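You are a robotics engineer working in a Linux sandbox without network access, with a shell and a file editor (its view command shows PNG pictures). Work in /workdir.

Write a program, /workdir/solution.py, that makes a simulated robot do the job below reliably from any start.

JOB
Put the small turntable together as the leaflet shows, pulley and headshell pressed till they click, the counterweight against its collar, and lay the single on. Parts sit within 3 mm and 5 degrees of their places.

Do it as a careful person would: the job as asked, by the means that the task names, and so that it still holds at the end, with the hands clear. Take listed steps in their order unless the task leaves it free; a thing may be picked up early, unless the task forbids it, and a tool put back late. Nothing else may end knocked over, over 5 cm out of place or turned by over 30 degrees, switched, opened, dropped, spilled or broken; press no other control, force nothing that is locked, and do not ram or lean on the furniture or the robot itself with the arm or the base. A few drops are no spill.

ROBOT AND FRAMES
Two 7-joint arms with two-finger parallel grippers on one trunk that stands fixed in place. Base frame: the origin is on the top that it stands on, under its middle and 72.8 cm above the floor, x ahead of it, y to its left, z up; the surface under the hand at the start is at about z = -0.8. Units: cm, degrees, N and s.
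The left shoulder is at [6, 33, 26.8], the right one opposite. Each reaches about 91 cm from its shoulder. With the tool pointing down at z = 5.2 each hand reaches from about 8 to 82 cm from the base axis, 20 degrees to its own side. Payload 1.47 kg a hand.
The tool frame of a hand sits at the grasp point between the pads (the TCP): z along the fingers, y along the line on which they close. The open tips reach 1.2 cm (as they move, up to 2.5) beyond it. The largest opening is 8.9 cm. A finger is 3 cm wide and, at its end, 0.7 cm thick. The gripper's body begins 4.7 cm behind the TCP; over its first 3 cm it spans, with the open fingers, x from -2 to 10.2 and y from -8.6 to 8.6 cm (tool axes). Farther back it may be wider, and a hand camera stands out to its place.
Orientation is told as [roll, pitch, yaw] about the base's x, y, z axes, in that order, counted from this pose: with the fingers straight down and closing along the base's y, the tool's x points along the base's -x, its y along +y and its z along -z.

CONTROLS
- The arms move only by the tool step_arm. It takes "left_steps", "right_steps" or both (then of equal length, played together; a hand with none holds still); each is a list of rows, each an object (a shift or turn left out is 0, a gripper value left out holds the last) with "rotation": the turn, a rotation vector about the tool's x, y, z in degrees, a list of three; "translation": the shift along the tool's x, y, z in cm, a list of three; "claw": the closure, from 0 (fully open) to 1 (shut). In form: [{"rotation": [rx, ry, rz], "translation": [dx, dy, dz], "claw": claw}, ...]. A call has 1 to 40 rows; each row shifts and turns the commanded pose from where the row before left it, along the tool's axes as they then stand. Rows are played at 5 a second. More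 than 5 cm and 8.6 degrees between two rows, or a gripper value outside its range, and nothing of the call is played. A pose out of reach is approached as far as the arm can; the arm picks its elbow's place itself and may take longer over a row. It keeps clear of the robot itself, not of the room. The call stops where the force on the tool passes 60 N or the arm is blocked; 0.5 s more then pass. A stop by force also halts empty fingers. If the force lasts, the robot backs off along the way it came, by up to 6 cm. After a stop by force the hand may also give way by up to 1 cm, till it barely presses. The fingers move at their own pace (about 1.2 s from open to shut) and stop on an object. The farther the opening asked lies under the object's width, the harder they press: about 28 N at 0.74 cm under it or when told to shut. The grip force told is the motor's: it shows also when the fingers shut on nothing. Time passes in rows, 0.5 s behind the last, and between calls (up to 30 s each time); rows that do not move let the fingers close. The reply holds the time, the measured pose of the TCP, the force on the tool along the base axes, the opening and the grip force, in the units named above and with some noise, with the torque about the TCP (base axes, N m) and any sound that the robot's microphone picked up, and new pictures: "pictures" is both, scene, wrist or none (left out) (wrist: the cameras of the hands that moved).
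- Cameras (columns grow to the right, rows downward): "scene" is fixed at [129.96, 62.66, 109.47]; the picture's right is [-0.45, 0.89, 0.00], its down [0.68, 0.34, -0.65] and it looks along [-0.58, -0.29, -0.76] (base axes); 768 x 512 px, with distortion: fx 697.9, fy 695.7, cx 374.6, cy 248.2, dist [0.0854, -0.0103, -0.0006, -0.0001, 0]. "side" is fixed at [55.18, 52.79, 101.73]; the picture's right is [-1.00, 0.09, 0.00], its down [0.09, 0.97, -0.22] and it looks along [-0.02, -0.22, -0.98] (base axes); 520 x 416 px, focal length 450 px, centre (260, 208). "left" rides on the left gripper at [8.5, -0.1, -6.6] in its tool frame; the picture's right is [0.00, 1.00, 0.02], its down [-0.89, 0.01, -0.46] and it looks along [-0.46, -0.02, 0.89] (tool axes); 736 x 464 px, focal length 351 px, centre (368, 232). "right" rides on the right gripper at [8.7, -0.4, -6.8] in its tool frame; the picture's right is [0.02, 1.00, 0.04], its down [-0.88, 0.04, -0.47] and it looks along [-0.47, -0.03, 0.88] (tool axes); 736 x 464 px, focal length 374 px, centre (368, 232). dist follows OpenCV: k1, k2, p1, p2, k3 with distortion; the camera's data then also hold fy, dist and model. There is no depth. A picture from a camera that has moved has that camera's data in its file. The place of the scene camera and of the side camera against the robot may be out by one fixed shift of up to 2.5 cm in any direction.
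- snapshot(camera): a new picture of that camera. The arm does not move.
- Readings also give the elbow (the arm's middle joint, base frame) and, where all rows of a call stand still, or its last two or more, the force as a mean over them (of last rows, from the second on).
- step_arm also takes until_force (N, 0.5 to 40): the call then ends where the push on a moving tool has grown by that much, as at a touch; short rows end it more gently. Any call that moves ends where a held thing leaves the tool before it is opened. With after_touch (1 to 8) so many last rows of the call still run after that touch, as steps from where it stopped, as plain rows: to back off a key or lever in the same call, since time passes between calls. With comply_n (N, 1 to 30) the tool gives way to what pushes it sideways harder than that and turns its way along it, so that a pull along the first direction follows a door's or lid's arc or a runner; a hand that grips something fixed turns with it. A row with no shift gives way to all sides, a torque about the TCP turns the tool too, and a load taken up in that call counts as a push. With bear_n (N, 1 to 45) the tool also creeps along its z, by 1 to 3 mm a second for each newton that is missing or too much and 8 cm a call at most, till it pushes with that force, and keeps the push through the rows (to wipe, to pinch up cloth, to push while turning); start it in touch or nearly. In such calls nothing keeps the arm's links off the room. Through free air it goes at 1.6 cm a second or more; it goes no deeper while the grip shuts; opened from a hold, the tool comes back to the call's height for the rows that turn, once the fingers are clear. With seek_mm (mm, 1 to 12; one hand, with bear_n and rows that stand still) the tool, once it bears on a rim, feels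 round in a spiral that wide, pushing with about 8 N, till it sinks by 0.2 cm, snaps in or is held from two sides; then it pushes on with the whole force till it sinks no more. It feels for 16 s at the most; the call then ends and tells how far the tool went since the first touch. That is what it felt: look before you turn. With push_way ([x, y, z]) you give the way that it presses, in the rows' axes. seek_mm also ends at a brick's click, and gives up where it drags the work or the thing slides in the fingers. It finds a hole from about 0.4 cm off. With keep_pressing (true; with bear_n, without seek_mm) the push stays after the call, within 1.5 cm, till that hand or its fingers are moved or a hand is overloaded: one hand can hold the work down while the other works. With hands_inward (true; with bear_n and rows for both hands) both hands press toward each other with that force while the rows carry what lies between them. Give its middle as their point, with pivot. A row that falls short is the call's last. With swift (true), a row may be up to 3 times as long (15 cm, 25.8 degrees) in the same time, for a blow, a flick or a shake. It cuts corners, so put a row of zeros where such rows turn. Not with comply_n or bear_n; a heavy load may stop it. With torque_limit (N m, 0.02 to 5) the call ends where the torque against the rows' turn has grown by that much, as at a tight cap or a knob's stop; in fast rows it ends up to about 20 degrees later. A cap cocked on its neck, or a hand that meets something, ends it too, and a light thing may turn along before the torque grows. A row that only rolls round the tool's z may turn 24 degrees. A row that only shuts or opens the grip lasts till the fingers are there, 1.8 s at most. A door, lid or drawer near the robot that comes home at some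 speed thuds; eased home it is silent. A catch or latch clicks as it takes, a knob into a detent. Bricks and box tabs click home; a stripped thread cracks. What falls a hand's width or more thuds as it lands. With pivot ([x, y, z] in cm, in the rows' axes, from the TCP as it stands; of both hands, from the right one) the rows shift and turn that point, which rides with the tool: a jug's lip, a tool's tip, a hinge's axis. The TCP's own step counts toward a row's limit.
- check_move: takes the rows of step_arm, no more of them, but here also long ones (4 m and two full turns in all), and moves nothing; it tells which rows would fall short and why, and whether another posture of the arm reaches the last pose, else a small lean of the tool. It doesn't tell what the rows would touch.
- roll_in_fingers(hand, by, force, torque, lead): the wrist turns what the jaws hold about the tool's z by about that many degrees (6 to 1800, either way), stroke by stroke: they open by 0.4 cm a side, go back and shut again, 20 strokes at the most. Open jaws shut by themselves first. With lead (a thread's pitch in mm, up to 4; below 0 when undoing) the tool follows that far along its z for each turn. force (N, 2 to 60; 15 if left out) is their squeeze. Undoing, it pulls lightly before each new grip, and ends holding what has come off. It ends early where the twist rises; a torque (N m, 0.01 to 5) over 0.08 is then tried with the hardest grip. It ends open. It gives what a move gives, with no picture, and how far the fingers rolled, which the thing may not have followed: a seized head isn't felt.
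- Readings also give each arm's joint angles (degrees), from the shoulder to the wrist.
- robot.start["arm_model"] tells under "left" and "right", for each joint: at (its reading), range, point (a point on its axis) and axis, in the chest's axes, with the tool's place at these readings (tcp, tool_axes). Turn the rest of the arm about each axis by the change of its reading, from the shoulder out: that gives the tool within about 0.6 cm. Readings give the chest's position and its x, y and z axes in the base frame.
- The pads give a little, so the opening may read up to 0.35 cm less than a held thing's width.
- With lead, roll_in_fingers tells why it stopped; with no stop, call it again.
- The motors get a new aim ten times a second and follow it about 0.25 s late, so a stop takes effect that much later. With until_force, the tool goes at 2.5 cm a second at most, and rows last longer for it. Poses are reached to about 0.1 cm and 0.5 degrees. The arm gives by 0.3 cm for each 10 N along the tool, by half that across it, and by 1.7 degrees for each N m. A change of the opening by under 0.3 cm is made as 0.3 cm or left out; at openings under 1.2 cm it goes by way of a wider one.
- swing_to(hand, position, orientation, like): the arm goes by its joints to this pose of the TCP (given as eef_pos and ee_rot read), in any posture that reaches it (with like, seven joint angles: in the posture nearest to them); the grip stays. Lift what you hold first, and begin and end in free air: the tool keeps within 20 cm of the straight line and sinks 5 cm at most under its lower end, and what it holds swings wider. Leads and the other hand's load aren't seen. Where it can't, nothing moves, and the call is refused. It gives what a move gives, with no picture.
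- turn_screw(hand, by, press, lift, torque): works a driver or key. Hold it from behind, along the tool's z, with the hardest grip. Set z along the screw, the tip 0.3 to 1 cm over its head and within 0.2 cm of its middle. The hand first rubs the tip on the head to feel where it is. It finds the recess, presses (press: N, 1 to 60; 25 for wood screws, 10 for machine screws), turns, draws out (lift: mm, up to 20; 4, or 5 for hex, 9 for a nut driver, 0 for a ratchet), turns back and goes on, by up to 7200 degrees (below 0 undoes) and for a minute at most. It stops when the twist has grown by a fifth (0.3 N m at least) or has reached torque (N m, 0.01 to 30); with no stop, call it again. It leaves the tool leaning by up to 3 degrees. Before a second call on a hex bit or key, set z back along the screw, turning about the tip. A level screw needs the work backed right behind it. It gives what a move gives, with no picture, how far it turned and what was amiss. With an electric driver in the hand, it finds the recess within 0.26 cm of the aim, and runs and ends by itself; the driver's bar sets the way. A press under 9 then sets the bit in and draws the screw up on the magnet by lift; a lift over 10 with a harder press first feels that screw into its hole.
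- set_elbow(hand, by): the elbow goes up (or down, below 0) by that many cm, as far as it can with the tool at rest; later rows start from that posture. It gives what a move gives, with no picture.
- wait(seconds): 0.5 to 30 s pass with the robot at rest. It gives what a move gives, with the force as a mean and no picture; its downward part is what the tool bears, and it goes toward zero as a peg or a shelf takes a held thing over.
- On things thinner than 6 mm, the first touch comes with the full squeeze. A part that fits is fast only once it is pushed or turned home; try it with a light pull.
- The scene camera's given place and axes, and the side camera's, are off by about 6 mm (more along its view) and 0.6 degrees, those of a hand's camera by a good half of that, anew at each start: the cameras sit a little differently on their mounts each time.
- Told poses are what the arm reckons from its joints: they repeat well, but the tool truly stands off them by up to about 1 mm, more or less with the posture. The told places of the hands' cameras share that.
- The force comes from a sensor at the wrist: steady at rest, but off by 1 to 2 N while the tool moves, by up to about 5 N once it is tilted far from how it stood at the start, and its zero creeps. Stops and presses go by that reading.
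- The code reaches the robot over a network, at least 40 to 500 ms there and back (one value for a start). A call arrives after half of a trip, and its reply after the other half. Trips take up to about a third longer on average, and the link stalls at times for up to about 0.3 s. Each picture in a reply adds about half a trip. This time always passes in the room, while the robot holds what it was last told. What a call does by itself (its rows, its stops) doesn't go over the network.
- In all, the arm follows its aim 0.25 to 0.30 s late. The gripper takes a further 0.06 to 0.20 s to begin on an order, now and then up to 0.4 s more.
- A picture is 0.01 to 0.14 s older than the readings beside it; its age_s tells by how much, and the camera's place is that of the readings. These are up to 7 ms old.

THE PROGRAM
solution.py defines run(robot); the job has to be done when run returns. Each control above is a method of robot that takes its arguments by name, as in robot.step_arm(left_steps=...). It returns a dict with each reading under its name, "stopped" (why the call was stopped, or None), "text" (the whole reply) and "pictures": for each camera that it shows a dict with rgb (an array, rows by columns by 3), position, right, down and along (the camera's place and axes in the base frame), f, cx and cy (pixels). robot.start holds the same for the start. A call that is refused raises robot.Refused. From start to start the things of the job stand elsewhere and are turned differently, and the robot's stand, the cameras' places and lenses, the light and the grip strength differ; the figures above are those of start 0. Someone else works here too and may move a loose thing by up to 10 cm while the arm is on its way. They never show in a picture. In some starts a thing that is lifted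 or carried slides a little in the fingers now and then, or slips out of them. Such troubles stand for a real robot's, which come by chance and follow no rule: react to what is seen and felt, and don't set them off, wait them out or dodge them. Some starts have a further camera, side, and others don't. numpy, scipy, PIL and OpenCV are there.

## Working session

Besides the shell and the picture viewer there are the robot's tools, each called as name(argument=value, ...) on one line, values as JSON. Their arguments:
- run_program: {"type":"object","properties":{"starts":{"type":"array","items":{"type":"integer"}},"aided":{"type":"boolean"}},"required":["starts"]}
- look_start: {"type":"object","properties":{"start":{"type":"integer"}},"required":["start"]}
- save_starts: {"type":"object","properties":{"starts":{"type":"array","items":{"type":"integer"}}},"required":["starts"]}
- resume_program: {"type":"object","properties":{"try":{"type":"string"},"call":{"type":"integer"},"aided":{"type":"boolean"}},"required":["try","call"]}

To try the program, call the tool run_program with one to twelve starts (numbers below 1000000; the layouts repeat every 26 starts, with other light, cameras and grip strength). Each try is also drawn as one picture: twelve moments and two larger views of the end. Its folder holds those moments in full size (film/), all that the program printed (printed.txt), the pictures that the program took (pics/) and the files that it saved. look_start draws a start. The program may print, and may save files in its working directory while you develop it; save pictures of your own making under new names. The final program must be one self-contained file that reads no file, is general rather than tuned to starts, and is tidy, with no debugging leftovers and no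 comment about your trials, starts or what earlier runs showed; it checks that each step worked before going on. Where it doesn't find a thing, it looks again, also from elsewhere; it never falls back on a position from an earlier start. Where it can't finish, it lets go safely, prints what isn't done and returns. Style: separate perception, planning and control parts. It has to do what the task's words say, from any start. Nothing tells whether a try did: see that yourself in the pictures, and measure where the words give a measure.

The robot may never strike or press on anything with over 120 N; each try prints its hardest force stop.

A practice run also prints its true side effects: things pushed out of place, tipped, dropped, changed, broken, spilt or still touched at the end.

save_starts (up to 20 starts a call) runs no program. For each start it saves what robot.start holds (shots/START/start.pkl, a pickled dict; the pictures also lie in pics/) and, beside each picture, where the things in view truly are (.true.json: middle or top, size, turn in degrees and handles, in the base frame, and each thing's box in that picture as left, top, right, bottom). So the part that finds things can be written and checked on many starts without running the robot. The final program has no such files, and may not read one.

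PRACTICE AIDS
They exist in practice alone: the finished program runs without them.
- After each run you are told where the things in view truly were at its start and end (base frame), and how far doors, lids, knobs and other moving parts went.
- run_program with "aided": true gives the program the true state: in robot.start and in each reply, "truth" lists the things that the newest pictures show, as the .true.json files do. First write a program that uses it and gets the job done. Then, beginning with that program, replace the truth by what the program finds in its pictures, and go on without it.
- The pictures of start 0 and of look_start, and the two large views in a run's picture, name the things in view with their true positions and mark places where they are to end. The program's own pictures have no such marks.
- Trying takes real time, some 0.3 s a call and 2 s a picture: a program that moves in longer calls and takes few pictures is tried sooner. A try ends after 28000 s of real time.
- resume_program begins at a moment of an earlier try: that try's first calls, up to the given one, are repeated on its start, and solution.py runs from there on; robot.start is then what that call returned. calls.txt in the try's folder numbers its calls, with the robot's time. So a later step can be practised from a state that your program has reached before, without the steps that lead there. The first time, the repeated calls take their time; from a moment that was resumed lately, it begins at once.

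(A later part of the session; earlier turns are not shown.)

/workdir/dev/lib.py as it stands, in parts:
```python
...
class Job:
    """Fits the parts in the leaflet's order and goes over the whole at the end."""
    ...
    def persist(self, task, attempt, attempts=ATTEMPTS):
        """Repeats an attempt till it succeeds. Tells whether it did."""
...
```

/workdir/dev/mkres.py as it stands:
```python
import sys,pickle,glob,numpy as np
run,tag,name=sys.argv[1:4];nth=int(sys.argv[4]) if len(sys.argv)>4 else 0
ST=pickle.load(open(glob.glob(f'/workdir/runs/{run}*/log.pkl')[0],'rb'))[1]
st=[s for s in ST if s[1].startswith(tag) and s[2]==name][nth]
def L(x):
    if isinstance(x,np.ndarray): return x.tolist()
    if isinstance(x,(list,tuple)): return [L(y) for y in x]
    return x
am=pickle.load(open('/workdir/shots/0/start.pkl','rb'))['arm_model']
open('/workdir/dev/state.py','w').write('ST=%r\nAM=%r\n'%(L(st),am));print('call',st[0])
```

View /tmp/m.png

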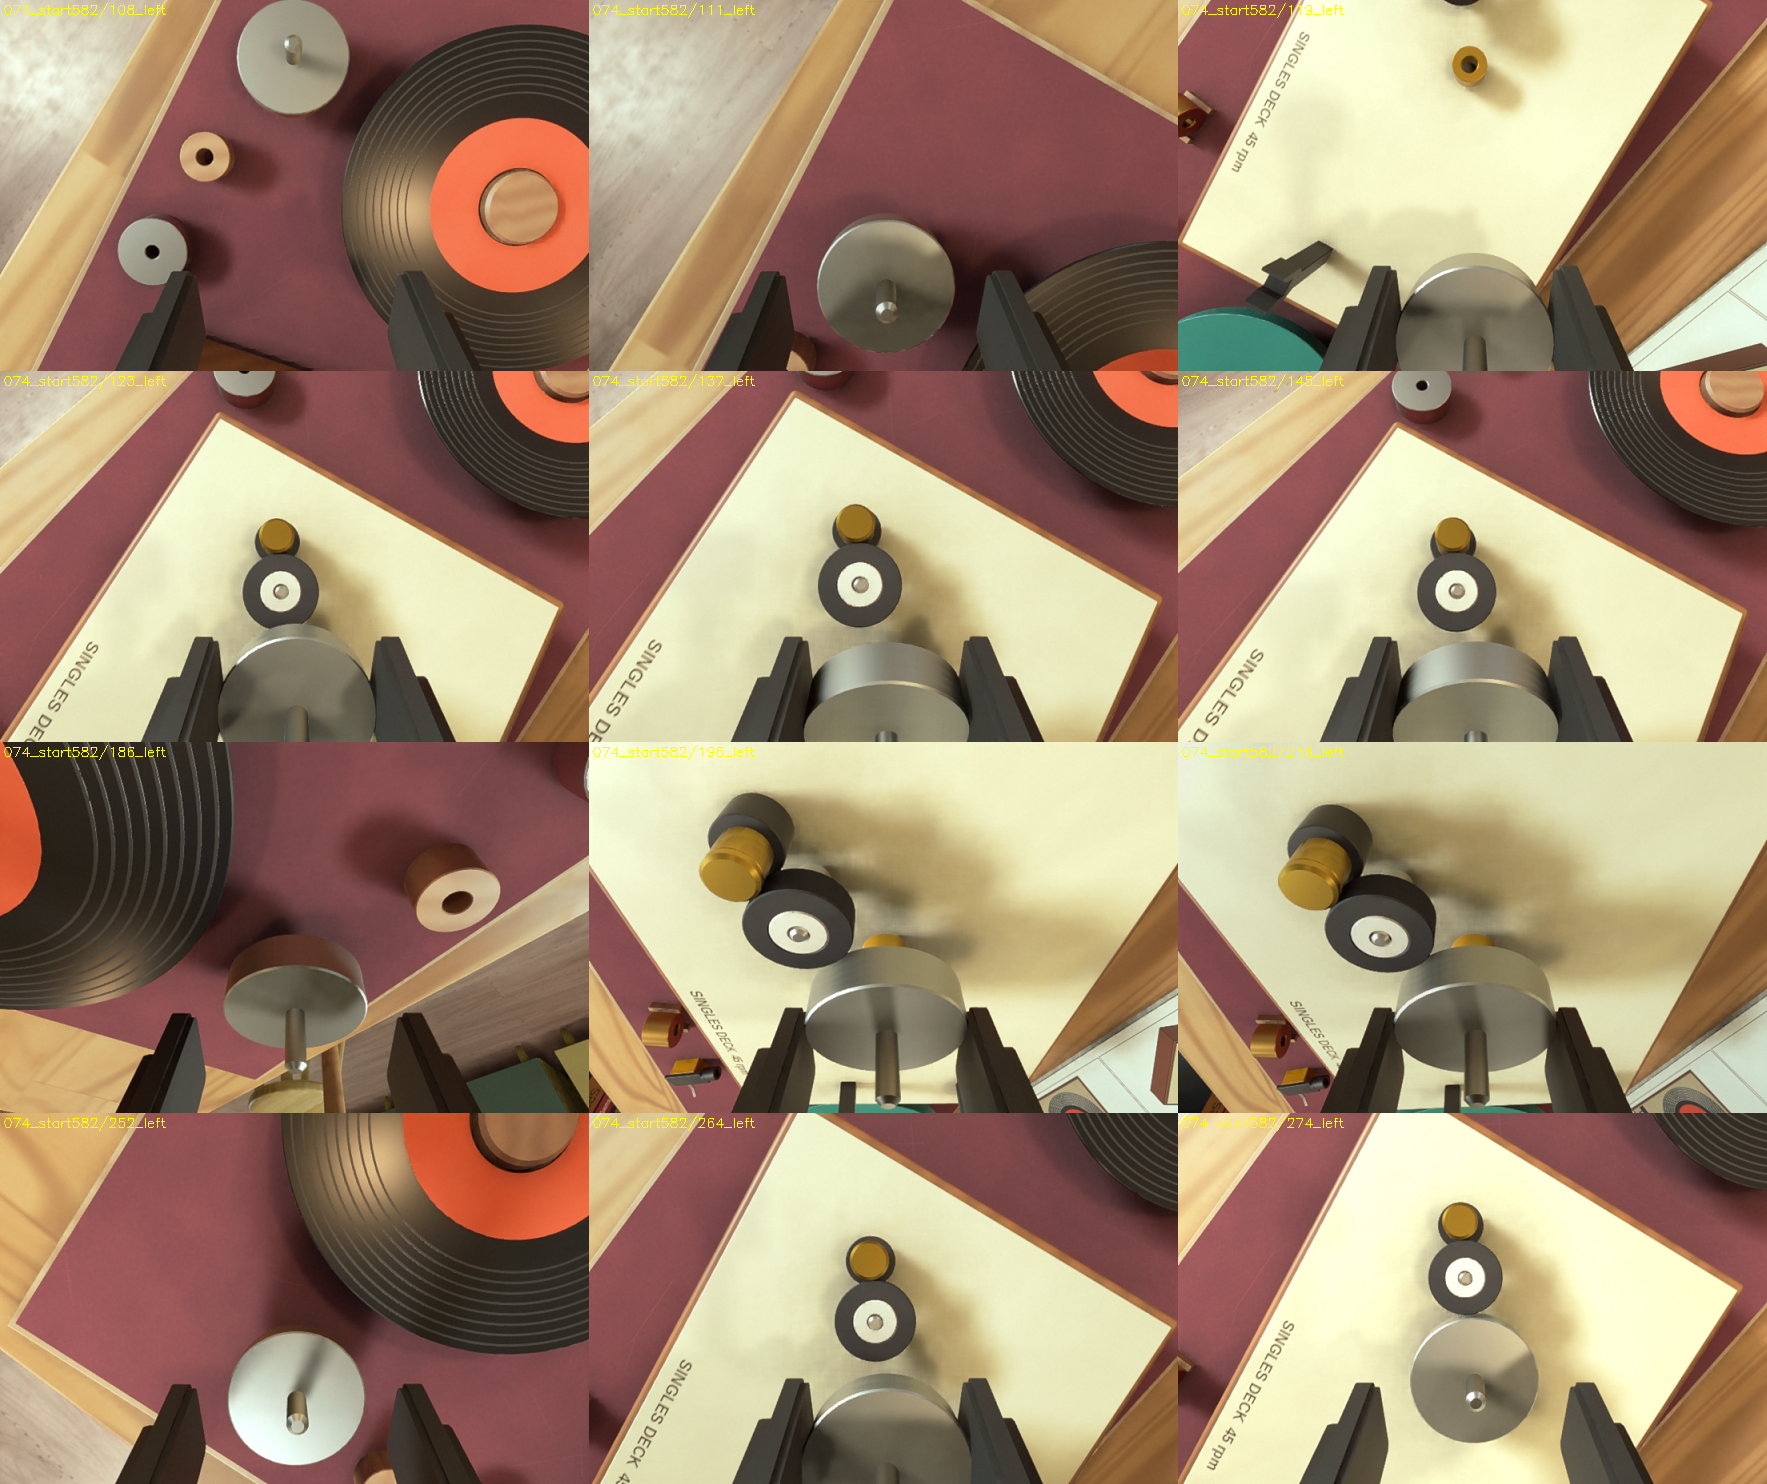

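```bash
cd /workdir && cat dev/hook.py dev/dbg.py res.sh lg.sh build.sh
```

```text
# ---- dev hooks: log what the program decides
import traceback,resource
SPY=None;STATES=[]
def centre_of(b):
    c={'hub':1.1*Z,'tone arm':(4,0,1.5),'headshell':(2.1,.7,-.17),'plinth':4.9*Z}.get(b.name)
    return b.middle if c is None else carry(b.frame,c)
def vs(b):
    t=[v for k,v in SPY.truth.items() if NAMES.get(k)==b.name]
    s='%s %s tilt %.1f yaw %.1f'%(b.name,centre_of(b),angle_between(b.up,Z),heading(b.frame[:3,0]))
    return s+(' ERR %s (tilt %s yaw %s)'%(centre_of(b)-t[0]['centre'],t[0].get('tilt'),t[0].get('yaw')) if t else '')
def hook(owner,name,after=None,before=None):
    f=globals()[name] if owner is None else getattr(owner,name)
    def g(*a,**k):
        if before: log(before(*a,**k))
        t=time.time();r=f(*a,**k)
        if after: log(name+':',after(r,*a,**k),'(%.0fs)'%(time.time()-t) if time.time()-t>3 and owner is None else '')
        return r
    if owner is None: globals()[name]=g
    else: setattr(owner,name,g)
def keep(s,tag):
    STATES.append((SPY.n,tag,s.name,[(b.name,b.frame) for b in s.scene.others()],list(s.scene.assembled),s.arm.held and (s.arm.held.name,s.arm.held.frame),s.arm.aim,s.arm.tool,s.arm.mount.correction,s.arm.mount.deck,s.bench.lookout.mount.correction,s.bench.lookout.tool))
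    return '-- %s %s @%d'%(tag,s.name,SPY.n)
hook(Step,'attempt',before=lambda s,n:'==== '+keep(s,'attempt %d'%n)+' rss %d'%(resource.getrusage(0).ru_maxrss/1024))
for m in ('take','turn_over','offer','push_home','let_go','put_back','press_on'): hook(Step,m,before=lambda s,*a,m=m:keep(s,m))
hook(Step,'track_part',lambda r,*a:vs(r))
hook(Step,'measure_load',lambda r,s,*a:'%s | held %s %s'%(vs(s.arm.load()),s.arm.held.middle,s.arm.held.up),lambda s,*a:keep(s,'measure')+' held %s'%s.arm.held.middle)
hook(Step,'reckoned_rise',lambda r,*a:'%.2f'%r)
hook(Step,'to_go',lambda r,*a:'%.2f'%r)
hook(Step,'sits',lambda r,s:'%s %s'%(r,np.round(s.fitting.shortfall(s.scene,s.scene[s.name]),2) if s.name in s.scene else ''))
_bf,_wf=best_fit,wide_fit
hook(None,'best_fit',lambda r,*a:'%.2f %s'%(r[1],vs(r[0])))
def wide_fit(*a):
    global best_fit
    h,best_fit=best_fit,_bf
    try: return _wf(*a)
    finally: best_fit=h
hook(None,'wide_fit',lambda r,*a:'%.2f %s'%(r[1],vs(r[0])))
hook(Job,'inspect',before=lambda j,v:'==== '+keep(j.steps[-1],'inspect'))
import builtins
def print(*a,**k):
    builtins.print(*a,**k)
    if not k: log('!!',*a)
hook(None,'find_plinth',lambda r,*a:r and vs(r))
hook(None,'find_small_part',lambda r,n,*a:n+' '+str(r and vs(r)))
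hook(None,'find_disc',lambda r,n,*a:n+' '+str(r and vs(r)))
hook(None,'plan_picking',lambda r,c,o,s,f,t:r and 'grasp %d side %.0f cost %.1f'%(f.grasps.index(r[1]) if r[1] in f.grasps else -1,heading((r[0].frame@r[1].tool)[:3,0]),grasp_cost(c,o,*r)))
_run=run
def run(robot):
    global SPY
    SPY=Spy(robot)
    try: _run(SPY)
    except Exception: log(traceback.format_exc());print(traceback.format_exc()[-500:])
    finally: dump_views(STATES)
def print(*a,**k):
    if k or str(a[0]).startswith(('The turn','Not fitted','Trace')) or 'Error' in str(a[0]): builtins.print(*a,**k)
    if not k: log('!!',*a)
# ---- dev helpers
import pickle, time
np.set_printoptions(precision=2,suppress=True,linewidth=200)
NAMES={'turntable plinth':'plinth','idler wheel':'idler','platter hub':'hub','teal platter':'platter','tone arm':'tone arm','counterweight':'counterweight','centre adaptor':'adaptor','vinyl single':'single','motor pulley':'pulley','headshell':'headshell','red work board':'board'}
def from_truth(things):
    B={}
    for t in things:
        n=NAMES.get(t['name'])
        if not n: continue
        c=np.array(t['centre']);y=t['yaw']
        B[n]=model(n,shift(c)@{'plinth':turn(Z,y)@shift(-4.9*Z),'idler':shift(-.5*Z),'hub':shift(-1.1*Z),'platter':shift(-.5*Z),'tone arm':turn(Z,y-90)@shift((-4,0,-1.5)),'counterweight':turn(Z,y)@turn(X,90),
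          'adaptor':shift(-.7*Z),'single':shift(-.09*Z),'pulley':shift(-.7*Z),'headshell':turn(Z,y-90)@shift((-2.1,-.7,.17)),'board':turn(Z,y+180)@shift(-2.37*Z)}[n])
    return B
LOGF=None
def log(*a):
    global LOGF
    if LOGF is None: LOGF=open('log.txt','w')
    print(*a,file=LOGF,flush=True)
class Spy:
    def __init__(s,r): s._r=r;s.start=r.start;s.Refused=r.Refused;s.n=0;s.truth={t['name']:t for t in r.start.get('truth') or []};s.last=None
    def __getattr__(s,k):
        f=getattr(s._r,k)
        def g(**kw):
            s.n+=1;o=f(**kw);s.last=o
            for t in o.get('truth') or []:
                p=s.truth.get(t['name']);s.truth[t['name']]=t
                if p and 'centre' in t and (np.linalg.norm(np.subtract(p['centre'],t['centre']))>.25): log('  ~',NAMES.get(t['name'],t['name']),p['centre'],'->',t['centre'],t.get('yaw'),t.get('tilt'))
            if 'left_eef_pos' in o:
                h='right' if 'right_steps' in kw or kw.get('hand')=='right' else 'left'
                ex=[l for l in o['text'].split('\n') if not l.startswith(('left_','right_','chest','clock','right joints allow','left joints allow','truth'))]
                opts={a:b for a,b in kw.items() if a not in('left_steps','right_steps','hand','position','orientation','like','push_way')}
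                log(f"  #{s.n} {o['clock']} {h[0]} {k[:5]} {len(kw.get(h+'_steps',[]))} {opts or ''} p{o[h+'_eef_pos']} r{o[h+'_ee_rot']} F{o[h+'_contact_force']} w{o[h+'_width']} q{[round(x) for x in o[h+'_joint angles']]}".replace(', ',','),' | '.join(ex))
            else: log(f"  #{s.n} snap {kw.get('camera')} v{len(VIEWLOG)}")
            return o
        return g
VIEWLOG=[]
_vi=View.__init__
def _vinit(s,picture,mount,fingers=()):
    _vi(s,picture,mount,fingers);s.index=len(VIEWLOG);VIEWLOG.append(({**picture,'rgb':cv2.imencode('.png',np.ascontiguousarray(picture['rgb']))[1]},mount,list(fingers)))
View.__init__=_vinit
def dump_views(extra=None):
    pickle.dump(([(p,m.correction,[(f.name,f.frame,round(2*abs(f.solids[0].frame[1,3])-.65,1),len(f.solids)) for f in fs]) for p,m,fs in VIEWLOG],extra),open('log.pkl','wb'))
#!/bin/bash
cd /workdir; python3 dev/mkres.py $1 "attempt 1" "$2"; echo "LAST={'$2':np.array([$3,$4,10.])}" >> dev/state.py; ./build.sh dev/dbg.py dev/state.py dev/resume.py dev/only.py dev/hook.py
#!/bin/bash
# lg.sh run from to : compact log excerpt
f=$(ls -d runs/$1*/ | head -1)log.txt
sed -n "/${2:-.}/,/${3:-ZZZ}/p" $f | sed -e 's/ q\[[^]]*\]//' -e 's/; the commanded pose.*//' -e 's/ (left hand): the force on the tool changed by as much as was asked/ F/' -e 's/ l step_//' -e "s/'until_force'/uf/" -e "s/hardest press of base[^|]*|//" -e "s/stops so far: [0-9]*//" | grep -v "snap left\|snap right" | cut -c1-${W:-200}
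#!/bin/bash
cd /workdir; cat src/[0-9]*.py > dev/lib.py; cat src/[0-9]*.py "$@" > solution.py
```

```bash
cd /workdir && cat src/20_vision.py src/30_search.py
```

```text
# ======================================================================================
# Perception: pictures, and fitting the models' edges to them
# ======================================================================================


class Mount:
    """What is learnt of a camera: the error of its told place, and the hues it gives the deck."""

    def __init__(self):
        self.correction, self.deck = np.eye(4), None


class View:
    """One picture with its camera, and the fingers that stand in it."""

    def __init__(self, picture, mount, fingers=()):
        self.rgb = np.ascontiguousarray(picture["rgb"][..., :3], np.uint8)
        self.smooth = cv2.GaussianBlur(self.rgb.astype(np.float32), (0, 0), 0.7)
        axes = np.column_stack([picture[key] for key in ("right", "down", "along")])
        self.told = pose(Rotation.from_matrix(axes).as_matrix(), picture["position"])
        self.focal = np.array([picture["f"], picture.get("fy", picture["f"])])
        self.centre = np.array([picture["cx"], picture["cy"]]) - 0.5
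        self.distortion = picture.get("dist")
        self.size = np.array(self.rgb.shape[1::-1])
        self.mount, self.fingers = mount, list(fingers)
        self.maps = None

    @property
    def frame(self):
        return self.told @ self.mount.correction

    @property
    def eye(self):
        return self.frame[:3, 3]

    def project(self, points):
        local = carry(inverse(self.frame), points)
        flat = np.clip(local[..., :2] / np.maximum(local[..., 2:], 1e-3), -3, 3)
        if self.distortion is not None:
            k1, k2, p1, p2, k3 = self.distortion
            x, y = flat[..., :1], flat[..., 1:]
            r2 = np.minimum(x * x + y * y, 1.5)
            flat = flat * (1 + r2 * (k1 + r2 * (k2 + r2 * k3)) + 2 * (p1 * y + p2 * x))
            flat = flat + r2 * np.array([p2, p1])
        return flat * self.focal + self.centre

    def rays(self, pixels):
        """The directions in which a hand's camera sees pixels."""
        flat = (pixels - self.centre) / self.focal
        return unit(flat @ self.frame[:3, :2].T + self.frame[:3, 2])

    def shows(self, pixels, border=3):
        return np.all((pixels >= border) & (pixels <= self.size - 1 - border), axis=-1)

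    def scale(self, point):
        """Pixels per cm at a point."""
        return self.focal[0] / np.linalg.norm(point - self.eye)


def sample(image, pixels):
    """The image's values at a two-dimensional array of pixel positions."""
    return cv2.remap(image, pixels.astype(np.float32), None, cv2.INTER_LINEAR,
                     borderMode=cv2.BORDER_REPLICATE)


def cast(eye, rays, bodies):
    """For unit rays from the eye: the distance to the first solid met, and its paint."""
    depth, paint = np.full(len(rays), np.inf), np.full(len(rays), "", "U8")
    axis = unit(rays.sum(0))
    spread = np.arccos(np.clip((rays @ axis).min(initial=1), -1, 1))
    for body in bodies:
        for solid in body.solids:
            frame = body.frame @ solid.frame
            offset = frame[:3, 3] - eye
            away = np.sqrt(offset @ offset)
            if away > solid.reach:
                if offset @ axis < away * np.cos(min(spread + np.arcsin(solid.reach / away), 3)):
                    continue
            hit = solid.entry(-offset @ frame[:3, :3], rays @ frame[:3, :3])
            nearer = hit < depth
            depth[nearer], paint[nearer] = hit[nearer], solid.paint
    return depth, paint


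def visible_edges(body, eye, others=()):
    """The body's edge points that can show from the eye, with normals and weights."""
    pieces, others = [], apart_from(body, others)
    for solid in body.solids:
        if solid.traced:
            frame = body.frame @ solid.frame
            points, normals, weights = solid.outline(carry(inverse(frame), eye))
            pieces.append((carry(frame, points), normals @ frame[:3, :3].T, weights,
                           np.full(len(points), solid.paint, "U8"),
                           np.full((len(points), 1), 0.02 + 0.45 * solid.bevel)))
    points, normals, weights, paints, nudges = map(np.concatenate, zip(*pieces))
    away = np.linalg.norm(points - eye, axis=1)
    rays = unit(points + nudges * normals - eye)
    depth, behind = cast(eye, rays, [body, *others])
    keep = (depth > away - 0.12) & ~((paints == "black") & (behind == "black"))
    for side in (-0.12, 0.12) if others else ():
        keep &= cast(eye, unit(points + side * normals - eye), others)[0] > away - 0.5
    return points[keep], normals[keep], weights[keep]


@dataclass
class EdgeMatch:
    """Model edge points of one view and how far off (px) the picture's edges lie."""

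    points: np.ndarray
    slopes: np.ndarray
    weights: np.ndarray
    offsets: np.ndarray
    clarity: np.ndarray


def match_edges(view, edges, reach):
    """Looks along each edge point's normal, within reach (px), for the picture's edge."""
    points, normals, weights = edges
    inside = view.shows(view.project(points))
    points, normals, weights = points[inside], normals[inside], weights[inside]
    if len(points) < 4:
        return None
    pixels = view.project(points)
    jacobian = np.stack([view.project(points + 0.01 * axis) - pixels for axis in (X, Y, Z)], 2)
    along = unit(np.einsum("nij,nj->ni", jacobian, np.cross(normals, points - view.eye)))
    across = along[:, ::-1] * (1, -1)
    steps = np.arange(-reach - 1.5, reach + 1.51, 0.5)
    line = pixels[:, None] + steps[:, None] * across[:, None]
    left, middle, right = (sample(view.smooth, line + s * along[:, None]) for s in (-1, 0, 1))
    profile = (left + middle + right) / 3
    strength = np.linalg.norm(profile[:, 2:] - profile[:, :-2], axis=2)
    sideways = np.linalg.norm(right - left, axis=2)[:, 2:-2] / 2
    before, here, after = strength[:, :-2], strength[:, 1:-1], strength[:, 2:]
    clear = np.maximum(here - 1.5 * sideways - 2.0, 0)
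    clear = clear / (clear + 6) * ((here >= before) & (here > after))
    rows = np.arange(len(points))
    best = rows, np.argmax(clear * np.exp(-0.7 * (steps[2:-2] / reach) ** 2), axis=1)
    bend = np.minimum(before[best] - 2 * here[best] + after[best], -1e-6)
    offsets = steps[2:-2][best[1]] + np.clip(0.25 * (before[best] - after[best]) / bend, -0.3, 0.3)
    slopes = np.einsum("ni,nij->nj", across, jacobian) / 0.01
    return EdgeMatch(points, slopes, weights, offsets, clear[best])


def twist_rows(match, frame):
    """How the edge offsets answer to a shift (cm) and turn (degrees) in a frame's axes."""
    moments = np.radians(np.cross(match.points - frame[:3, 3], match.slopes))
    return np.c_[match.slopes @ frame[:3, :3], moments @ frame[:3, :3]]


def twisted(twist):
    return pose(rotation_of(twist[3:]), twist[:3])


def robust_step(rows, offsets, weights, freedom, so_far, tolerance):
    """The least-squares step that discounts outliers; freedom is each unknown's spread."""
    stiffness = 1 / np.maximum(freedom, 1e-4) ** 2
    step = np.zeros(rows.shape[1])
    for width in (3, 2, 1, 1):
        trust = weights / (1 + ((offsets - rows @ step) / (width * tolerance)) ** 2) ** 2
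        weighted = rows.T * (trust / (4 * tolerance ** 2))
        step = np.linalg.solve(weighted @ rows + np.diag(stiffness),
                               weighted @ offsets - stiffness * so_far)
    return step


FREE = (1, 1, 1, 15, 15, 15)
LEVEL = (1, 1, 1, 0, 0, 15)
RESTING = (1, 1, 0.03, 0, 0, 15)
SLIDING = (1.5, 1.5, 0, 0, 0, 7)
SURE, LIKELY = 0.6, 0.42
NEAR, FAR = (5, 3, 2, 1.5), (20, 14, 9, 5, 3, 2, 1.5)


def nudged(body, twist):
    return body.at(body.pivot @ twisted(twist) @ inverse(body.pivot) @ body.frame)


def fit(body, views, freedom, others=(), reaches=NEAR):
    """Moves the body till its edges lie on the pictures'.

    Freedom tells how far it may shift along and turn about the axes of its pivot.
    """
    first, twist = body, np.zeros(6)
    for reach in reaches:
        matches = [match_edges(view, visible_edges(body, view.eye, [*others, *view.fingers]), reach)
                   for view in views]
        matches = [match for match in matches if match]
        if not matches:
            break
        moved = first.pivot @ shift(twist[:3])
        twist += robust_step(np.concatenate([twist_rows(m, moved) for m in matches]),
                             np.concatenate([m.offsets for m in matches]),
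                             np.concatenate([m.weights * m.clarity for m in matches]),
                             np.array(freedom, float), twist, reach / 3)
        body = nudged(first, twist)
    if body.is_round:
        return body.at(pose((aligning(first.up, body.up) @ first.frame)[:3, :3], body.position))
    return body


def edge_support(body, views, others=(), tolerance=1.0):
    """The share of the body's visible edges that the pictures confirm."""
    found = total = 0.0
    for view in views:
        match = match_edges(view, visible_edges(body, view.eye, [*others, *view.fingers]), 2)
        if match:
            close = np.exp(-0.5 * (match.offsets / tolerance) ** 2)
            found += match.weights @ (np.minimum(match.clarity / 0.4, 1) * close)
            total += match.weights.sum()
    return found / (total + 3)


def best_fit(body, views, freedom, others):
    """The better of a fit that looks near and one that looks far, and its support."""
    near, far = (fit(body, views, freedom, others, reaches) for reaches in (NEAR, FAR))
    near_support, far_support = (edge_support(b, views, others) for b in (near, far))
    return (far, far_support) if far_support > near_support + 0.03 else (near, near_support)


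def wide_fit(body, views, freedom, others):
    """Like best_fit; where that finds little, it also sets out from poses round about."""
    best = best_fit(body, views, freedom, others)
    for amount, twist in product((-1.5, 1.5, -3, 3), np.diag(freedom)):
        if best[1] < SURE and (twist > (0.2, 0.2, 0.2, 1.5, 1.5, 1.5)).any():
            trial = best_fit(nudged(body, amount * twist), views, freedom, others)
            best = trial if trial[1] > best[1] + 0.05 else best
    return best


def calibrate_by_texture(views):
    """Corrects the views' shared mount so that the rays to matched spots meet."""
    sift, matcher = cv2.SIFT_create(1500, contrastThreshold=0.02), cv2.BFMatcher()
    spots = [sift.detectAndCompute(cv2.cvtColor(v.rgb, cv2.COLOR_RGB2GRAY), None) for v in views]
    pairs = np.array([(i, j, *spots[i][0][best.queryIdx].pt, *spots[j][0][best.trainIdx].pt)
                      for i, j in combinations(range(len(views)), 2)
                      if min(len(spots[i][0]), len(spots[j][0])) > 1
                      for best, second in matcher.knnMatch(spots[i][1], spots[j][1], k=2)
                      if best.distance < 0.7 * second.distance]).reshape(-1, 6)
    told = np.array([view.told for view in views])

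    def misses(twist, pairs):
        frames, ends = told @ twisted(twist), []
        for index, pixels in ((pairs[:, 0], pairs[:, 2:4]), (pairs[:, 1], pairs[:, 4:])):
            frame = frames[index.astype(int)]
            local = np.c_[(pixels - 0.25 - views[0].centre) / views[0].focal, np.ones(len(pairs))]
            ends.append((frame[:, :3, 3], np.einsum("nij,nj->ni", frame[:, :3, :3], unit(local))))
        (eye_a, a), (eye_b, b) = ends
        base = eye_b - eye_a
        lever = np.sqrt((np.cross(a, base) ** 2 + np.cross(b, base) ** 2).sum(1) + 1e-9)
        return np.r_[views[0].focal[0] * (np.cross(a, b) * base).sum(1) / lever, twist]

    moved = np.linalg.norm(pairs[:, 2:4] - pairs[:, 4:], axis=1) > 3
    pairs = pairs[moved & (np.abs(misses(np.zeros(6), pairs)[:-6]) < 15)]
    twist = np.zeros(6)
    for loss, width in (("soft_l1", 1.0), ("cauchy", 0.5)):
        twist = least_squares(misses, twist, args=(pairs,), loss=loss, f_scale=width).x
    views[0].mount.correction = twisted(twist)


def calibrate_by_edges(views, bodies, freedom, reaches=(3, 2, 1.5, 1.5), others=()):
    """Fits the views' shared mount and the bodies together; returns the moved bodies."""
    mount, bodies = views[0].mount, list(bodies)
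    spreads = np.r_[np.ones(6), np.tile(freedom, len(bodies))]
    total = np.zeros(len(spreads))
    for reach in reaches:
        rows, offsets, weights = [], [], []
        for view, (index, body) in product(views, enumerate(bodies, 1)):
            around = [b for b in bodies if b is not body] + [*others, *view.fingers]
            match = match_edges(view, visible_edges(body, view.eye, around), reach)
            if match:
                block = np.zeros((len(match.points), len(spreads)))
                block[:, :6] = -twist_rows(match, view.frame)
                block[:, 6 * index:6 * index + 6] = twist_rows(match, shift(body.middle))
                rows.append(block)
                offsets.append(match.offsets)
                weights.append(match.weights * match.clarity)
        if not rows:
            break
        step = robust_step(*map(np.concatenate, (rows, offsets, weights)), spreads, total,
                           reach / 3)
        total += step
        mount.correction = mount.correction @ twisted(step[:6])
        bodies = [nudged(body, twist) for body, twist in zip(bodies, step[6:].reshape(-1, 6))]
    return bodies


# ======================================================================================
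# Perception: finding things
# ======================================================================================

COLOURS = {"red": (128, 68, 59), "cream": (217, 199, 165), "teal": (74, 143, 129),
           "orange": (212, 102, 66), "black": (56, 48, 43), "wood": (200, 156, 106),
           "brass": (170, 115, 40), "steel": (160, 140, 120), "hole": (40, 32, 25)}


def hues(rgb):
    """Red against green, green against blue, and brightness, on a log scale."""
    return (np.log(rgb + 15) @ [[1, 0, 0.2], [-1, 0.5, 0.2], [0, -0.5, 0.1]]).astype(np.float32)


def level_grid(centre, half, spacing):
    steps = np.arange(-round(half / spacing), round(half / spacing) + 1) * spacing
    return centre + steps[None, :, None] * X + steps[:, None, None] * Y


def top_view(views, grid):
    """The colours that the views show at the points of a grid."""
    total, count = np.full(grid.shape, 1.2), np.full((*grid.shape[:2], 1), 0.01)
    for view in views:
        pixels = view.project(grid)
        seen = view.shows(pixels)[..., None]
        total, count = total + seen * sample(view.smooth, pixels), count + seen
    return total / count


def match_from_above(body, height, views, centre, reach, spacing, yaws):
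    """The level pose at which a large body's colours, at a height, fit the views best."""
    top = body.solids[0]
    grid = level_grid(ORIGIN, top.reach + 2, spacing)
    _, paints = cast(1000 * Z, unit(grid.reshape(-1, 3) - 1000 * Z), [body.at(pose())])
    ground = COLOURS["wood" if top.paint == "red" else "red"]
    pattern = hues(np.array([COLOURS.get(p, ground) for p in paints]).reshape(grid.shape))
    margin = np.ones((2 * round(1.5 / spacing) + 1,) * 2)
    mask = cv2.dilate((paints != "").reshape(grid.shape[:2]).astype(np.uint8), margin)
    field_grid = level_grid(centre + height * Z, reach + top.reach, spacing)
    seen, middle, best = hues(top_view(views, field_grid)), len(grid) // 2, (None, -1.0)
    for yaw in yaws:
        spin = cv2.getRotationMatrix2D((middle, middle), -float(yaw), 1)
        turned, turned_mask = (cv2.warpAffine(image, spin, mask.shape, flags=cv2.INTER_NEAREST)
                               for image in (pattern, mask))
        scores = cv2.matchTemplate(seen, turned, cv2.TM_CCOEFF_NORMED, mask=turned_mask)
        scores = np.where(np.abs(scores) <= 1, scores, 0)
        row, column = np.unravel_index(scores.argmax(), scores.shape)
        if scores[row, column] > best[1]:
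            x, y, _ = field_grid[row + middle, column + middle]
            best = body.at(shift((x, y, centre[2])) @ turn(Z, yaw)), scores[row, column]
    return best


def find_board(views, centre, reach):
    """The board, told by its colour and by the discs and the deck that it carries."""
    deck = Body("deck", (Block((-9, -10, 0), (7, 2, 0.5), "cream"),))
    laden = joined([model("board", pose()), model("platter", shift(PLATTER_STAND)),
                    model("single", shift(SINGLE_STAND)), deck])
    found, _ = match_from_above(laden, 3, views, centre, reach, 1.5, range(0, 360, 8))
    yaws = heading(found.frame[:3, 0]) + np.arange(-7, 8)
    found, score = match_from_above(laden, 3, views, found.position, 8, 0.6, yaws)
    return model("board", found.frame), score
```

```bash
cd /workdir
cat > dev/first3.py <<'E'
def _asm(s):
    for step in s.steps[:3]:
        if not s.persist(step.name, step.attempt, 4): break
Job.assemble=_asm
E
./build.sh dev/dbg.py dev/first3.py dev/hook.py
```

```text
(no output)
```

run_program(starts=[582,556], aided=true)

```text
start 582: the program ran to its end; ended at 201 s after 113 calls; force stops 0; side effects: none; picture: runs/075_start582/film.png
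truly, at the start (base frame, cm): turntable plinth middle [55.6, 16.9, 4.9], turned -166.0 degrees; idler wheel middle [73.8, 26.5, 0.5], turned -40.0 degrees; platter hub middle [82.1, 31.3, 2.6], turned -56.0 degrees; teal platter middle [32.7, 13.3, 2.7], turned -133.0 degrees; tone arm middle [20.3, 16.9, 4.1], turned -174.0 degrees; counterweight middle [44.4, 29.5, 1.2], turned -174.0 degrees; centre adaptor middle [69.8, 32.2, 0.7], turned 167.0 degrees; vinyl single middle [82.4, 18.1, 2.6], turned -8.0 degrees; motor pulley middle [50.0, 29.1, 0.7], turned -20.0 degrees; headshell middle [36.6, 28.0, 1.1], turned -154.0 degrees; leaflet middle [50.9, -13.9, 12.4], turned 176.0 degrees; red work board middle [56.4, 19.4, 2.4], turned -174.0 degrees
truly, at the end (base frame, cm): turntable plinth middle [55.6, 16.9, 4.9], turned -166.0 degrees; idler wheel middle [61.7, 21.0, 6.4], turned 29.0 degrees; platter hub middle [59.0, 17.7, 6.8], turned -57.0 degrees; teal platter middle [32.7, 13.3, 2.7], turned -133.0 degrees; tone arm middle [20.3, 16.9, 4.1], turned -174.0 degrees; counterweight middle [44.4, 29.5, 1.2], turned -174.0 degrees; centre adaptor middle [69.8, 32.2, 0.7], turned 167.0 degrees; vinyl single middle [82.5, 18.1, 2.6], turned -8.0 degrees; motor pulley middle [63.2, 22.7, 6.3], turned 98.0 degrees; headshell middle [36.6, 28.0, 1.1], turned -154.0 degrees; red work board middle [56.4, 19.4, 2.4], turned -174.0 degrees; leaflet middle [50.9, -13.9, 12.4], turned 176.0 degrees
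Not fitted: platter, tone arm, counterweight, headshell, adaptor, single.

start 556: the program ran to its end; ended at 229 s after 113 calls; force stops 0; side effects: none; picture: runs/075_start556/film.png
truly, at the start (base frame, cm): turntable plinth middle [55.6, 16.9, 4.9], turned -166.0 degrees; idler wheel middle [73.8, 26.5, 0.5], turned -40.0 degrees; platter hub middle [82.1, 31.3, 2.6], turned -56.0 degrees; teal platter middle [32.7, 13.3, 2.7], turned -133.0 degrees; tone arm middle [20.3, 16.9, 4.1], turned -174.0 degrees; counterweight middle [44.4, 29.5, 1.2], turned -174.0 degrees; centre adaptor middle [69.8, 32.2, 0.7], turned 167.0 degrees; vinyl single middle [82.4, 18.1, 2.6], turned -8.0 degrees; motor pulley middle [50.0, 29.1, 0.7], turned -20.0 degrees; headshell middle [36.6, 28.0, 1.1], turned -154.0 degrees; leaflet middle [50.9, -13.9, 12.4], turned 176.0 degrees; red work board middle [56.4, 19.4, 2.4], turned -174.0 degrees
truly, at the end (base frame, cm): turntable plinth middle [55.6, 16.9, 4.9], turned -166.0 degrees; idler wheel middle [61.8, 20.9, 6.4], turned 22.0 degrees; platter hub middle [59.0, 17.7, 6.8], turned -49.0 degrees; teal platter middle [32.7, 13.3, 2.7], turned -133.0 degrees; tone arm middle [20.3, 16.9, 4.1], turned -174.0 degrees; counterweight middle [44.5, 29.5, 1.2], turned -174.0 degrees; centre adaptor middle [69.8, 32.2, 0.7], turned 167.0 degrees; vinyl single middle [82.5, 18.1, 2.6], turned -8.0 degrees; motor pulley middle [63.2, 22.6, 6.3], turned 89.0 degrees; headshell middle [36.6, 28.0, 1.1], turned -154.0 degrees; red work board middle [56.4, 19.4, 2.4], turned -174.0 degrees; leaflet middle [50.9, -13.9, 12.4], turned 176.0 degrees
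Not fitted: platter, tone arm, counterweight, headshell, adaptor, single.
```

```bash
cd /workdir && for s in 582 556; do ./lg.sh 075_start$s "attempt 0 hub" ; echo; done; P=runs/073_start556/pics; grep -n wait runs/073_start556/calls.txt; ls $P | grep png | sed -n 28,50p | tr '\n' ' '; ls runs/075_start582/pics | grep png | tail -6;  sed -n 92,125p runs/073_start556/calls.txt | tr '\n' ';'
```

```text
==== -- attempt 0 hub @90 rss 240
sits: False [-4.01 26.82] 
-- take hub @90
plan_picking: grasp 2 side 45 cost 0.2 
  #91 168.2 1  p[61.56,20.74,12.24] r[0.3,1.4,-135.7] F[0.2,0.0,-0.2] w6.4 
  #92 170.2 6  p[74.93,24.01,10.08] r[0.1,22.1,-135.5] F[-0.7,0.1,-0.3] w6.4 
best_fit: 0.81 hub [82.14 31.3   2.52] tilt 0.7 yaw 44.5 ERR [ 0.04 -0.   -0.08] (tilt 0 yaw -56.0) 
track_part: hub [82.14 31.29  2.56] tilt 0.0 yaw 44.5 ERR [ 0.04 -0.01 -0.04] (tilt 0 yaw -56.0) 
  #94 171.3 1  p[74.91,24.0,10.08] r[0.1,22.1,-135.5] F[-0.6,0.2,-0.3] w6.4 
  #95 173.0 5  p[81.56,30.75,6.23] r[0.1,22.1,-135.5] F[-0.1,0.3,-0.5] w6.44 
best_fit: 0.77 hub [82.13 31.29  2.57] tilt 0.6 yaw 44.5 ERR [ 0.03 -0.01 -0.03] (tilt 0 yaw -56.0) 
track_part: hub [82.13 31.29  2.58] tilt 0.0 yaw 44.5 ERR [ 0.03 -0.01 -0.02] (tilt 0 yaw -56.0) 
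  #97 174.1 1  p[81.54,30.74,6.24] r[0.1,22.1,-135.5] F[-0.4,0.4,-0.1] w6.44 
  #98 176.7 10 {uf: 7} p[82.42,31.55,3.48] r[0.1,22.2,-135.5] F[-0.6,0.4,-0.4] w6.44 
  #99 178.7 1  p[82.42,31.55,3.48] r[0.1,22.2,-135.5] F[-0.8,0.3,-0.1] w5.08 
  #100 179.9 3  p[82.42,31.55,3.48] r[0.1,22.2,-135.5] F[-0.5,0.4,-0.3] w5.08 
  ~ hub [82.1, 31.3, 2.6] -> [82.1, 31.3, 6.3] -57.0 2
  #101 181.9 7  p[82.42,31.51,7.48] r[0.1,22.2,-135.5] F[-0.2,0.5,-1.2] w5.08 
-- offer hub @101
  ~ hub [82.1, 31.3, 6.3] -> [51.4, 10.2, 12.9] -57.0 2
  #102 185.8 14  p[51.7,10.48,14.03] r[0.1,22.1,-135.6] F[-0.4,0.4,-1.3] w5.08 
-- measure hub @103 held [-0.73 -0.    0.92]
best_fit: 0.70 hub [51.45 10.21 13.17] tilt 0.1 yaw 44.4 ERR [0.05 0.01 0.27] (tilt 2 yaw -57.0) 
wide_fit: 0.83 hub [51.42 10.18 13.02] tilt 0.2 yaw 44.4 ERR [ 0.02 -0.02  0.12] (tilt 2 yaw -57.0) 
measure_load: hub [51.42 10.18 13.02] tilt 0.2 yaw 44.4 ERR [ 0.02 -0.02  0.12] (tilt 2 yaw -57.0) | held [-0.88  0.02  1.06] [ 0.38 -0.   -0.93] 
best_fit: 0.73 plinth [55.69 16.83  4.83] tilt 0.1 yaw -165.6 ERR [ 0.09 -0.07 -0.07] (tilt 0 yaw -166.0) 
  ~ hub [51.4, 10.2, 12.9] -> [59.0, 17.8, 9.0] -57.0 2
  #104 188.3 5  p[59.35,18.1,10.13] r[0.1,22.1,-135.5] F[-0.3,0.4,-1.3] w5.08 
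-- measure hub @105 held [-0.88  0.02  1.06]
best_fit: 0.69 hub [59.07 17.78  9.11] tilt 0.2 yaw 44.5 ERR [ 0.07 -0.02  0.11] (tilt 2 yaw -57.0) 
wide_fit: 0.68 hub [59.07 17.78  9.08] tilt 0.2 yaw 44.5 ERR [ 0.07 -0.02  0.08] (tilt 2 yaw -57.0) 
measure_load: hub [59.07 17.78  9.11] tilt 0.2 yaw 44.5 ERR [ 0.07 -0.02  0.11] (tilt 2 yaw -57.0) | held [-0.89  0.03  1.07] [ 0.38 -0.   -0.93] 
best_fit: 0.82 plinth [55.68 16.85  4.84] tilt 0.1 yaw -165.6 ERR [ 0.08 -0.05 -0.06] (tilt 0 yaw -166.0) 
  ~ hub [59.0, 17.8, 9.0] -> [59.0, 17.8, 8.3] -57.0 2
  #106 190.2 2  p[59.39,18.04,9.46] r[0.1,22.1,-135.5] F[-0.5,-0.1,-1.0] w5.08 
  #107 191.1 1  p[59.36,18.05,9.41] r[0.1,22.1,-135.5] F[-0.5,0.1,-1.1] w5.08 
-- push_home hub @107
  #108 192.3 3  p[59.37,18.05,9.42] r[0.1,22.1,-135.5] F[-0.5,0.3,-1.1] w5.08 
to_go: 1.75 
  ~ hub [59.0, 17.8, 8.3] -> [59.0, 17.7, 6.9] -57.0 2
  #109 196.6 22 {uf: 4} p[59.3,17.98,8.0] r[0.2,22.2,-135.5] F[1.2,-1.2,-1.7] w5.08 stopped in row 19 F
to_go: 0.33 
to_go: 0.33 
  #110 197.5 1  p[59.3,17.98,8.0] r[0.2,22.2,-135.5] F[0.4,-0.8,-2.6] w5.08 
-- let_go hub @110
  #111 198.7 1  p[59.23,18.07,8.1] r[0.2,22.2,-135.5] F[-0.6,0.3,-0.1] w6.07 
  #112 200.7 7  p[58.17,16.91,11.8] r[0.2,22.2,-135.5] F[-0.3,0.4,-0.3] w6.07 
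wide_fit: 0.77 hub [59.04 17.68  6.7 ] tilt 0.6 yaw -165.6 ERR [ 0.04 -0.02 -0.1 ] (tilt 0 yaw -57.0) 
sits: True [0.05 0.04] 
!! Not fitted: platter, tone arm, counterweight, headshell, adaptor, single.

==== -- attempt 0 hub @90 rss 237
sits: False [-4.02 26.77] 
-- take hub @90
plan_picking: grasp 2 side 37 cost 0.1 
  #91 190.1 1  p[61.76,20.91,12.37] r[0.0,-0.3,-135.2] F[0.0,0.0,0.1] w6.36 
  #92 192.2 6  p[74.3,25.23,9.92] r[0.2,21.9,-142.4] F[-0.2,-0.2,0.2] w6.36 
best_fit: 0.77 hub [82.14 31.32  2.53] tilt 0.3 yaw 37.4 ERR [ 0.04  0.02 -0.07] (tilt 0 yaw -56.0) 
track_part: hub [82.14 31.32  2.54] tilt 0.0 yaw 37.4 ERR [ 0.04  0.02 -0.06] (tilt 0 yaw -56.0) 
  #94 193.8 1  p[74.26,25.25,9.87] r[0.1,21.8,-142.3] F[0.0,-0.3,0.1] w6.36 
  #95 195.8 5  p[81.42,30.9,6.07] r[0.1,21.7,-142.3] F[0.3,-0.5,0.2] w6.36 
best_fit: 0.75 hub [82.13 31.32  2.57] tilt 0.5 yaw 37.4 ERR [ 0.03  0.02 -0.03] (tilt 0 yaw -56.0) 
track_part: hub [82.14 31.32  2.54] tilt 0.0 yaw 37.4 ERR [ 0.04  0.02 -0.06] (tilt 0 yaw -56.0) 
  #97 197.5 1  p[81.41,30.91,6.04] r[0.1,21.8,-142.3] F[0.0,-0.3,0.1] w6.36 
  #98 198.6 1  p[81.48,30.84,6.11] r[0.1,21.8,-142.3] F[0.1,-0.2,0.2] w6.36 
  #99 201.4 10 {uf: 7} p[82.39,31.56,3.38] r[0.1,21.8,-142.3] F[-0.1,-0.3,0.2] w6.36 
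  #100 203.7 1  p[82.38,31.57,3.4] r[0.1,21.8,-142.3] F[-0.1,-0.3,0.5] w5.16 
  #101 205.1 3  p[82.38,31.57,3.4] r[0.1,21.8,-142.3] F[0.1,-0.2,0.5] w5.16 
  ~ hub [82.1, 31.4, 2.6] -> [82.1, 31.3, 6.6] -56.0 0
  #102 207.3 7  p[82.43,31.54,7.36] r[0.1,21.8,-142.3] F[0.2,-0.3,-0.7] w5.16 
-- offer hub @102
  ~ hub [82.1, 31.3, 6.6] -> [51.8, 10.4, 13.2] -50.0 0
  #103 211.5 14  p[52.08,10.68,13.99] r[-0.1,22.1,-135.8] F[0.2,-0.1,-0.9] w5.16 
-- measure hub @104 held [-0.73 -0.    0.92]
best_fit: 0.77 hub [51.86 10.46 13.19] tilt 0.1 yaw 44.2 ERR [-0.04 -0.04 -0.01] (tilt 0 yaw -50.0) 
wide_fit: 0.76 hub [51.85 10.44 13.14] tilt 1.4 yaw 44.2 ERR [-0.05 -0.06 -0.06] (tilt 0 yaw -50.0) 
measure_load: hub [51.86 10.46 13.19] tilt 0.1 yaw 44.2 ERR [-0.04 -0.04 -0.01] (tilt 0 yaw -50.0) | held [-0.7   0.01  0.9 ] [ 0.37 -0.   -0.93] 
best_fit: 0.74 plinth [55.67 16.87  4.82] tilt 0.1 yaw -165.6 ERR [ 0.07 -0.03 -0.08] (tilt 0 yaw -166.0) 
  ~ hub [51.9, 10.5, 13.2] -> [59.0, 17.8, 9.1] -50.0 0
  #105 214.5 5  p[59.28,17.96,9.85] r[-0.1,22.1,-135.8] F[0.0,-0.2,-0.7] w5.16 
-- measure hub @106 held [-0.7   0.01  0.9 ]
best_fit: 0.78 hub [59.07 17.74  9.05] tilt 0.1 yaw 44.2 ERR [ 0.07 -0.06 -0.05] (tilt 0 yaw -50.0) 
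wide_fit: 0.80 hub [59.07 17.73  9.06] tilt 1.0 yaw 44.2 ERR [ 0.07 -0.07 -0.04] (tilt 0 yaw -50.0) 
measure_load: hub [59.07 17.74  9.05] tilt 0.1 yaw 44.2 ERR [ 0.07 -0.06 -0.05] (tilt 0 yaw -50.0) | held [-0.69  0.02  0.9 ] [ 0.37 -0.   -0.93] 
best_fit: 0.83 plinth [55.7  16.88  4.84] tilt 0.2 yaw -165.6 ERR [ 0.1  -0.02 -0.06] (tilt 0 yaw -166.0) 
  ~ hub [59.0, 17.8, 9.1] -> [59.0, 17.7, 8.4] -50.0 0
  #107 217.0 2  p[59.31,17.95,9.19] r[-0.1,22.1,-135.8] F[0.1,-0.2,-0.6] w5.16 
-- push_home hub @107
  #108 218.4 3  p[59.31,17.94,9.16] r[-0.1,22.1,-135.8] F[0.1,-0.3,-0.7] w5.16 
to_go: 1.74 
  ~ hub [59.0, 17.7, 8.4] -> [59.0, 17.7, 6.8] -50.0 0
  #109 223.5 21 {uf: 4} p[59.31,17.93,7.6] r[-0.1,22.1,-135.8] F[0.1,0.1,1.1] w5.16 stopped in row 21 F
to_go: 0.18 
to_go: 0.18 
  #110 224.5 1  p[59.31,17.93,7.6] r[-0.1,22.1,-135.8] F[-0.2,-0.1,1.0] w5.16 
-- let_go hub @110
  #111 225.8 1  p[59.31,17.93,7.59] r[-0.1,22.1,-135.3] F[0.3,-0.3,0.7] w6.16 
  #112 228.1 7  p[58.26,16.86,11.26] r[-0.1,22.1,-135.3] F[0.2,-0.4,0.2] w6.16 
wide_fit: 0.76 hub [58.99 17.7   6.63] tilt 0.6 yaw -165.6 ERR [-0.01 -0.   -0.17] (tilt 0 yaw -49.0) 
sits: True [0.   0.11] 
!! Not fitted: platter, tone arm, counterweight, headshell, adaptor, single.

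123:123 255.9 s wait
176:176 358.3 s wait
128_left.png 136_left.png 138_left.png 149_left.png 152_right.png 156_left.png 158_left.png 160_left.png 166_left.png 169_left.png 176_right.png 178_right.png 180_right.png 185_right.png 189_right.png 198_left.png 201_left.png 211_right.png 215_left.png 217_left.png 220_left.png 225_left.png 228_left.png 109_left.png
113_left.png
116_left.png
124_left.png
126_left.png
136_left.png
92 189.3 s step_arm;93 193.8 s step_arm;94 195.7 s step_arm;95 197.1 s step_arm;96 199.4 s step_arm;97 199.7 s snapshot;98 204.7 s step_arm;99 206.8 s step_arm;100 207.1 s snapshot;101 208.3 s step_arm;102 210.2 s step_arm;103 210.5 s snapshot;104 211.9 s step_arm;105 214.8 s step_arm;106 217.0 s step_arm;107 218.4 s step_arm;108 220.7 s step_arm;109 224.8 s step_arm;110 225.2 s snapshot;111 227.5 s step_arm;112 227.8 s snapshot;113 230.0 s step_arm;114 231.5 s step_arm;115 233.8 s step_arm;116 242.9 s step_arm;117 244.6 s step_arm;118 245.7 s step_arm;119 247.2 s step_arm;120 249.5 s step_arm;121 249.8 s snapshot;122 253.1 s step_arm;123 255.9 s wait;124 256.2 s snapshot;125 260.6 s step_arm;
```

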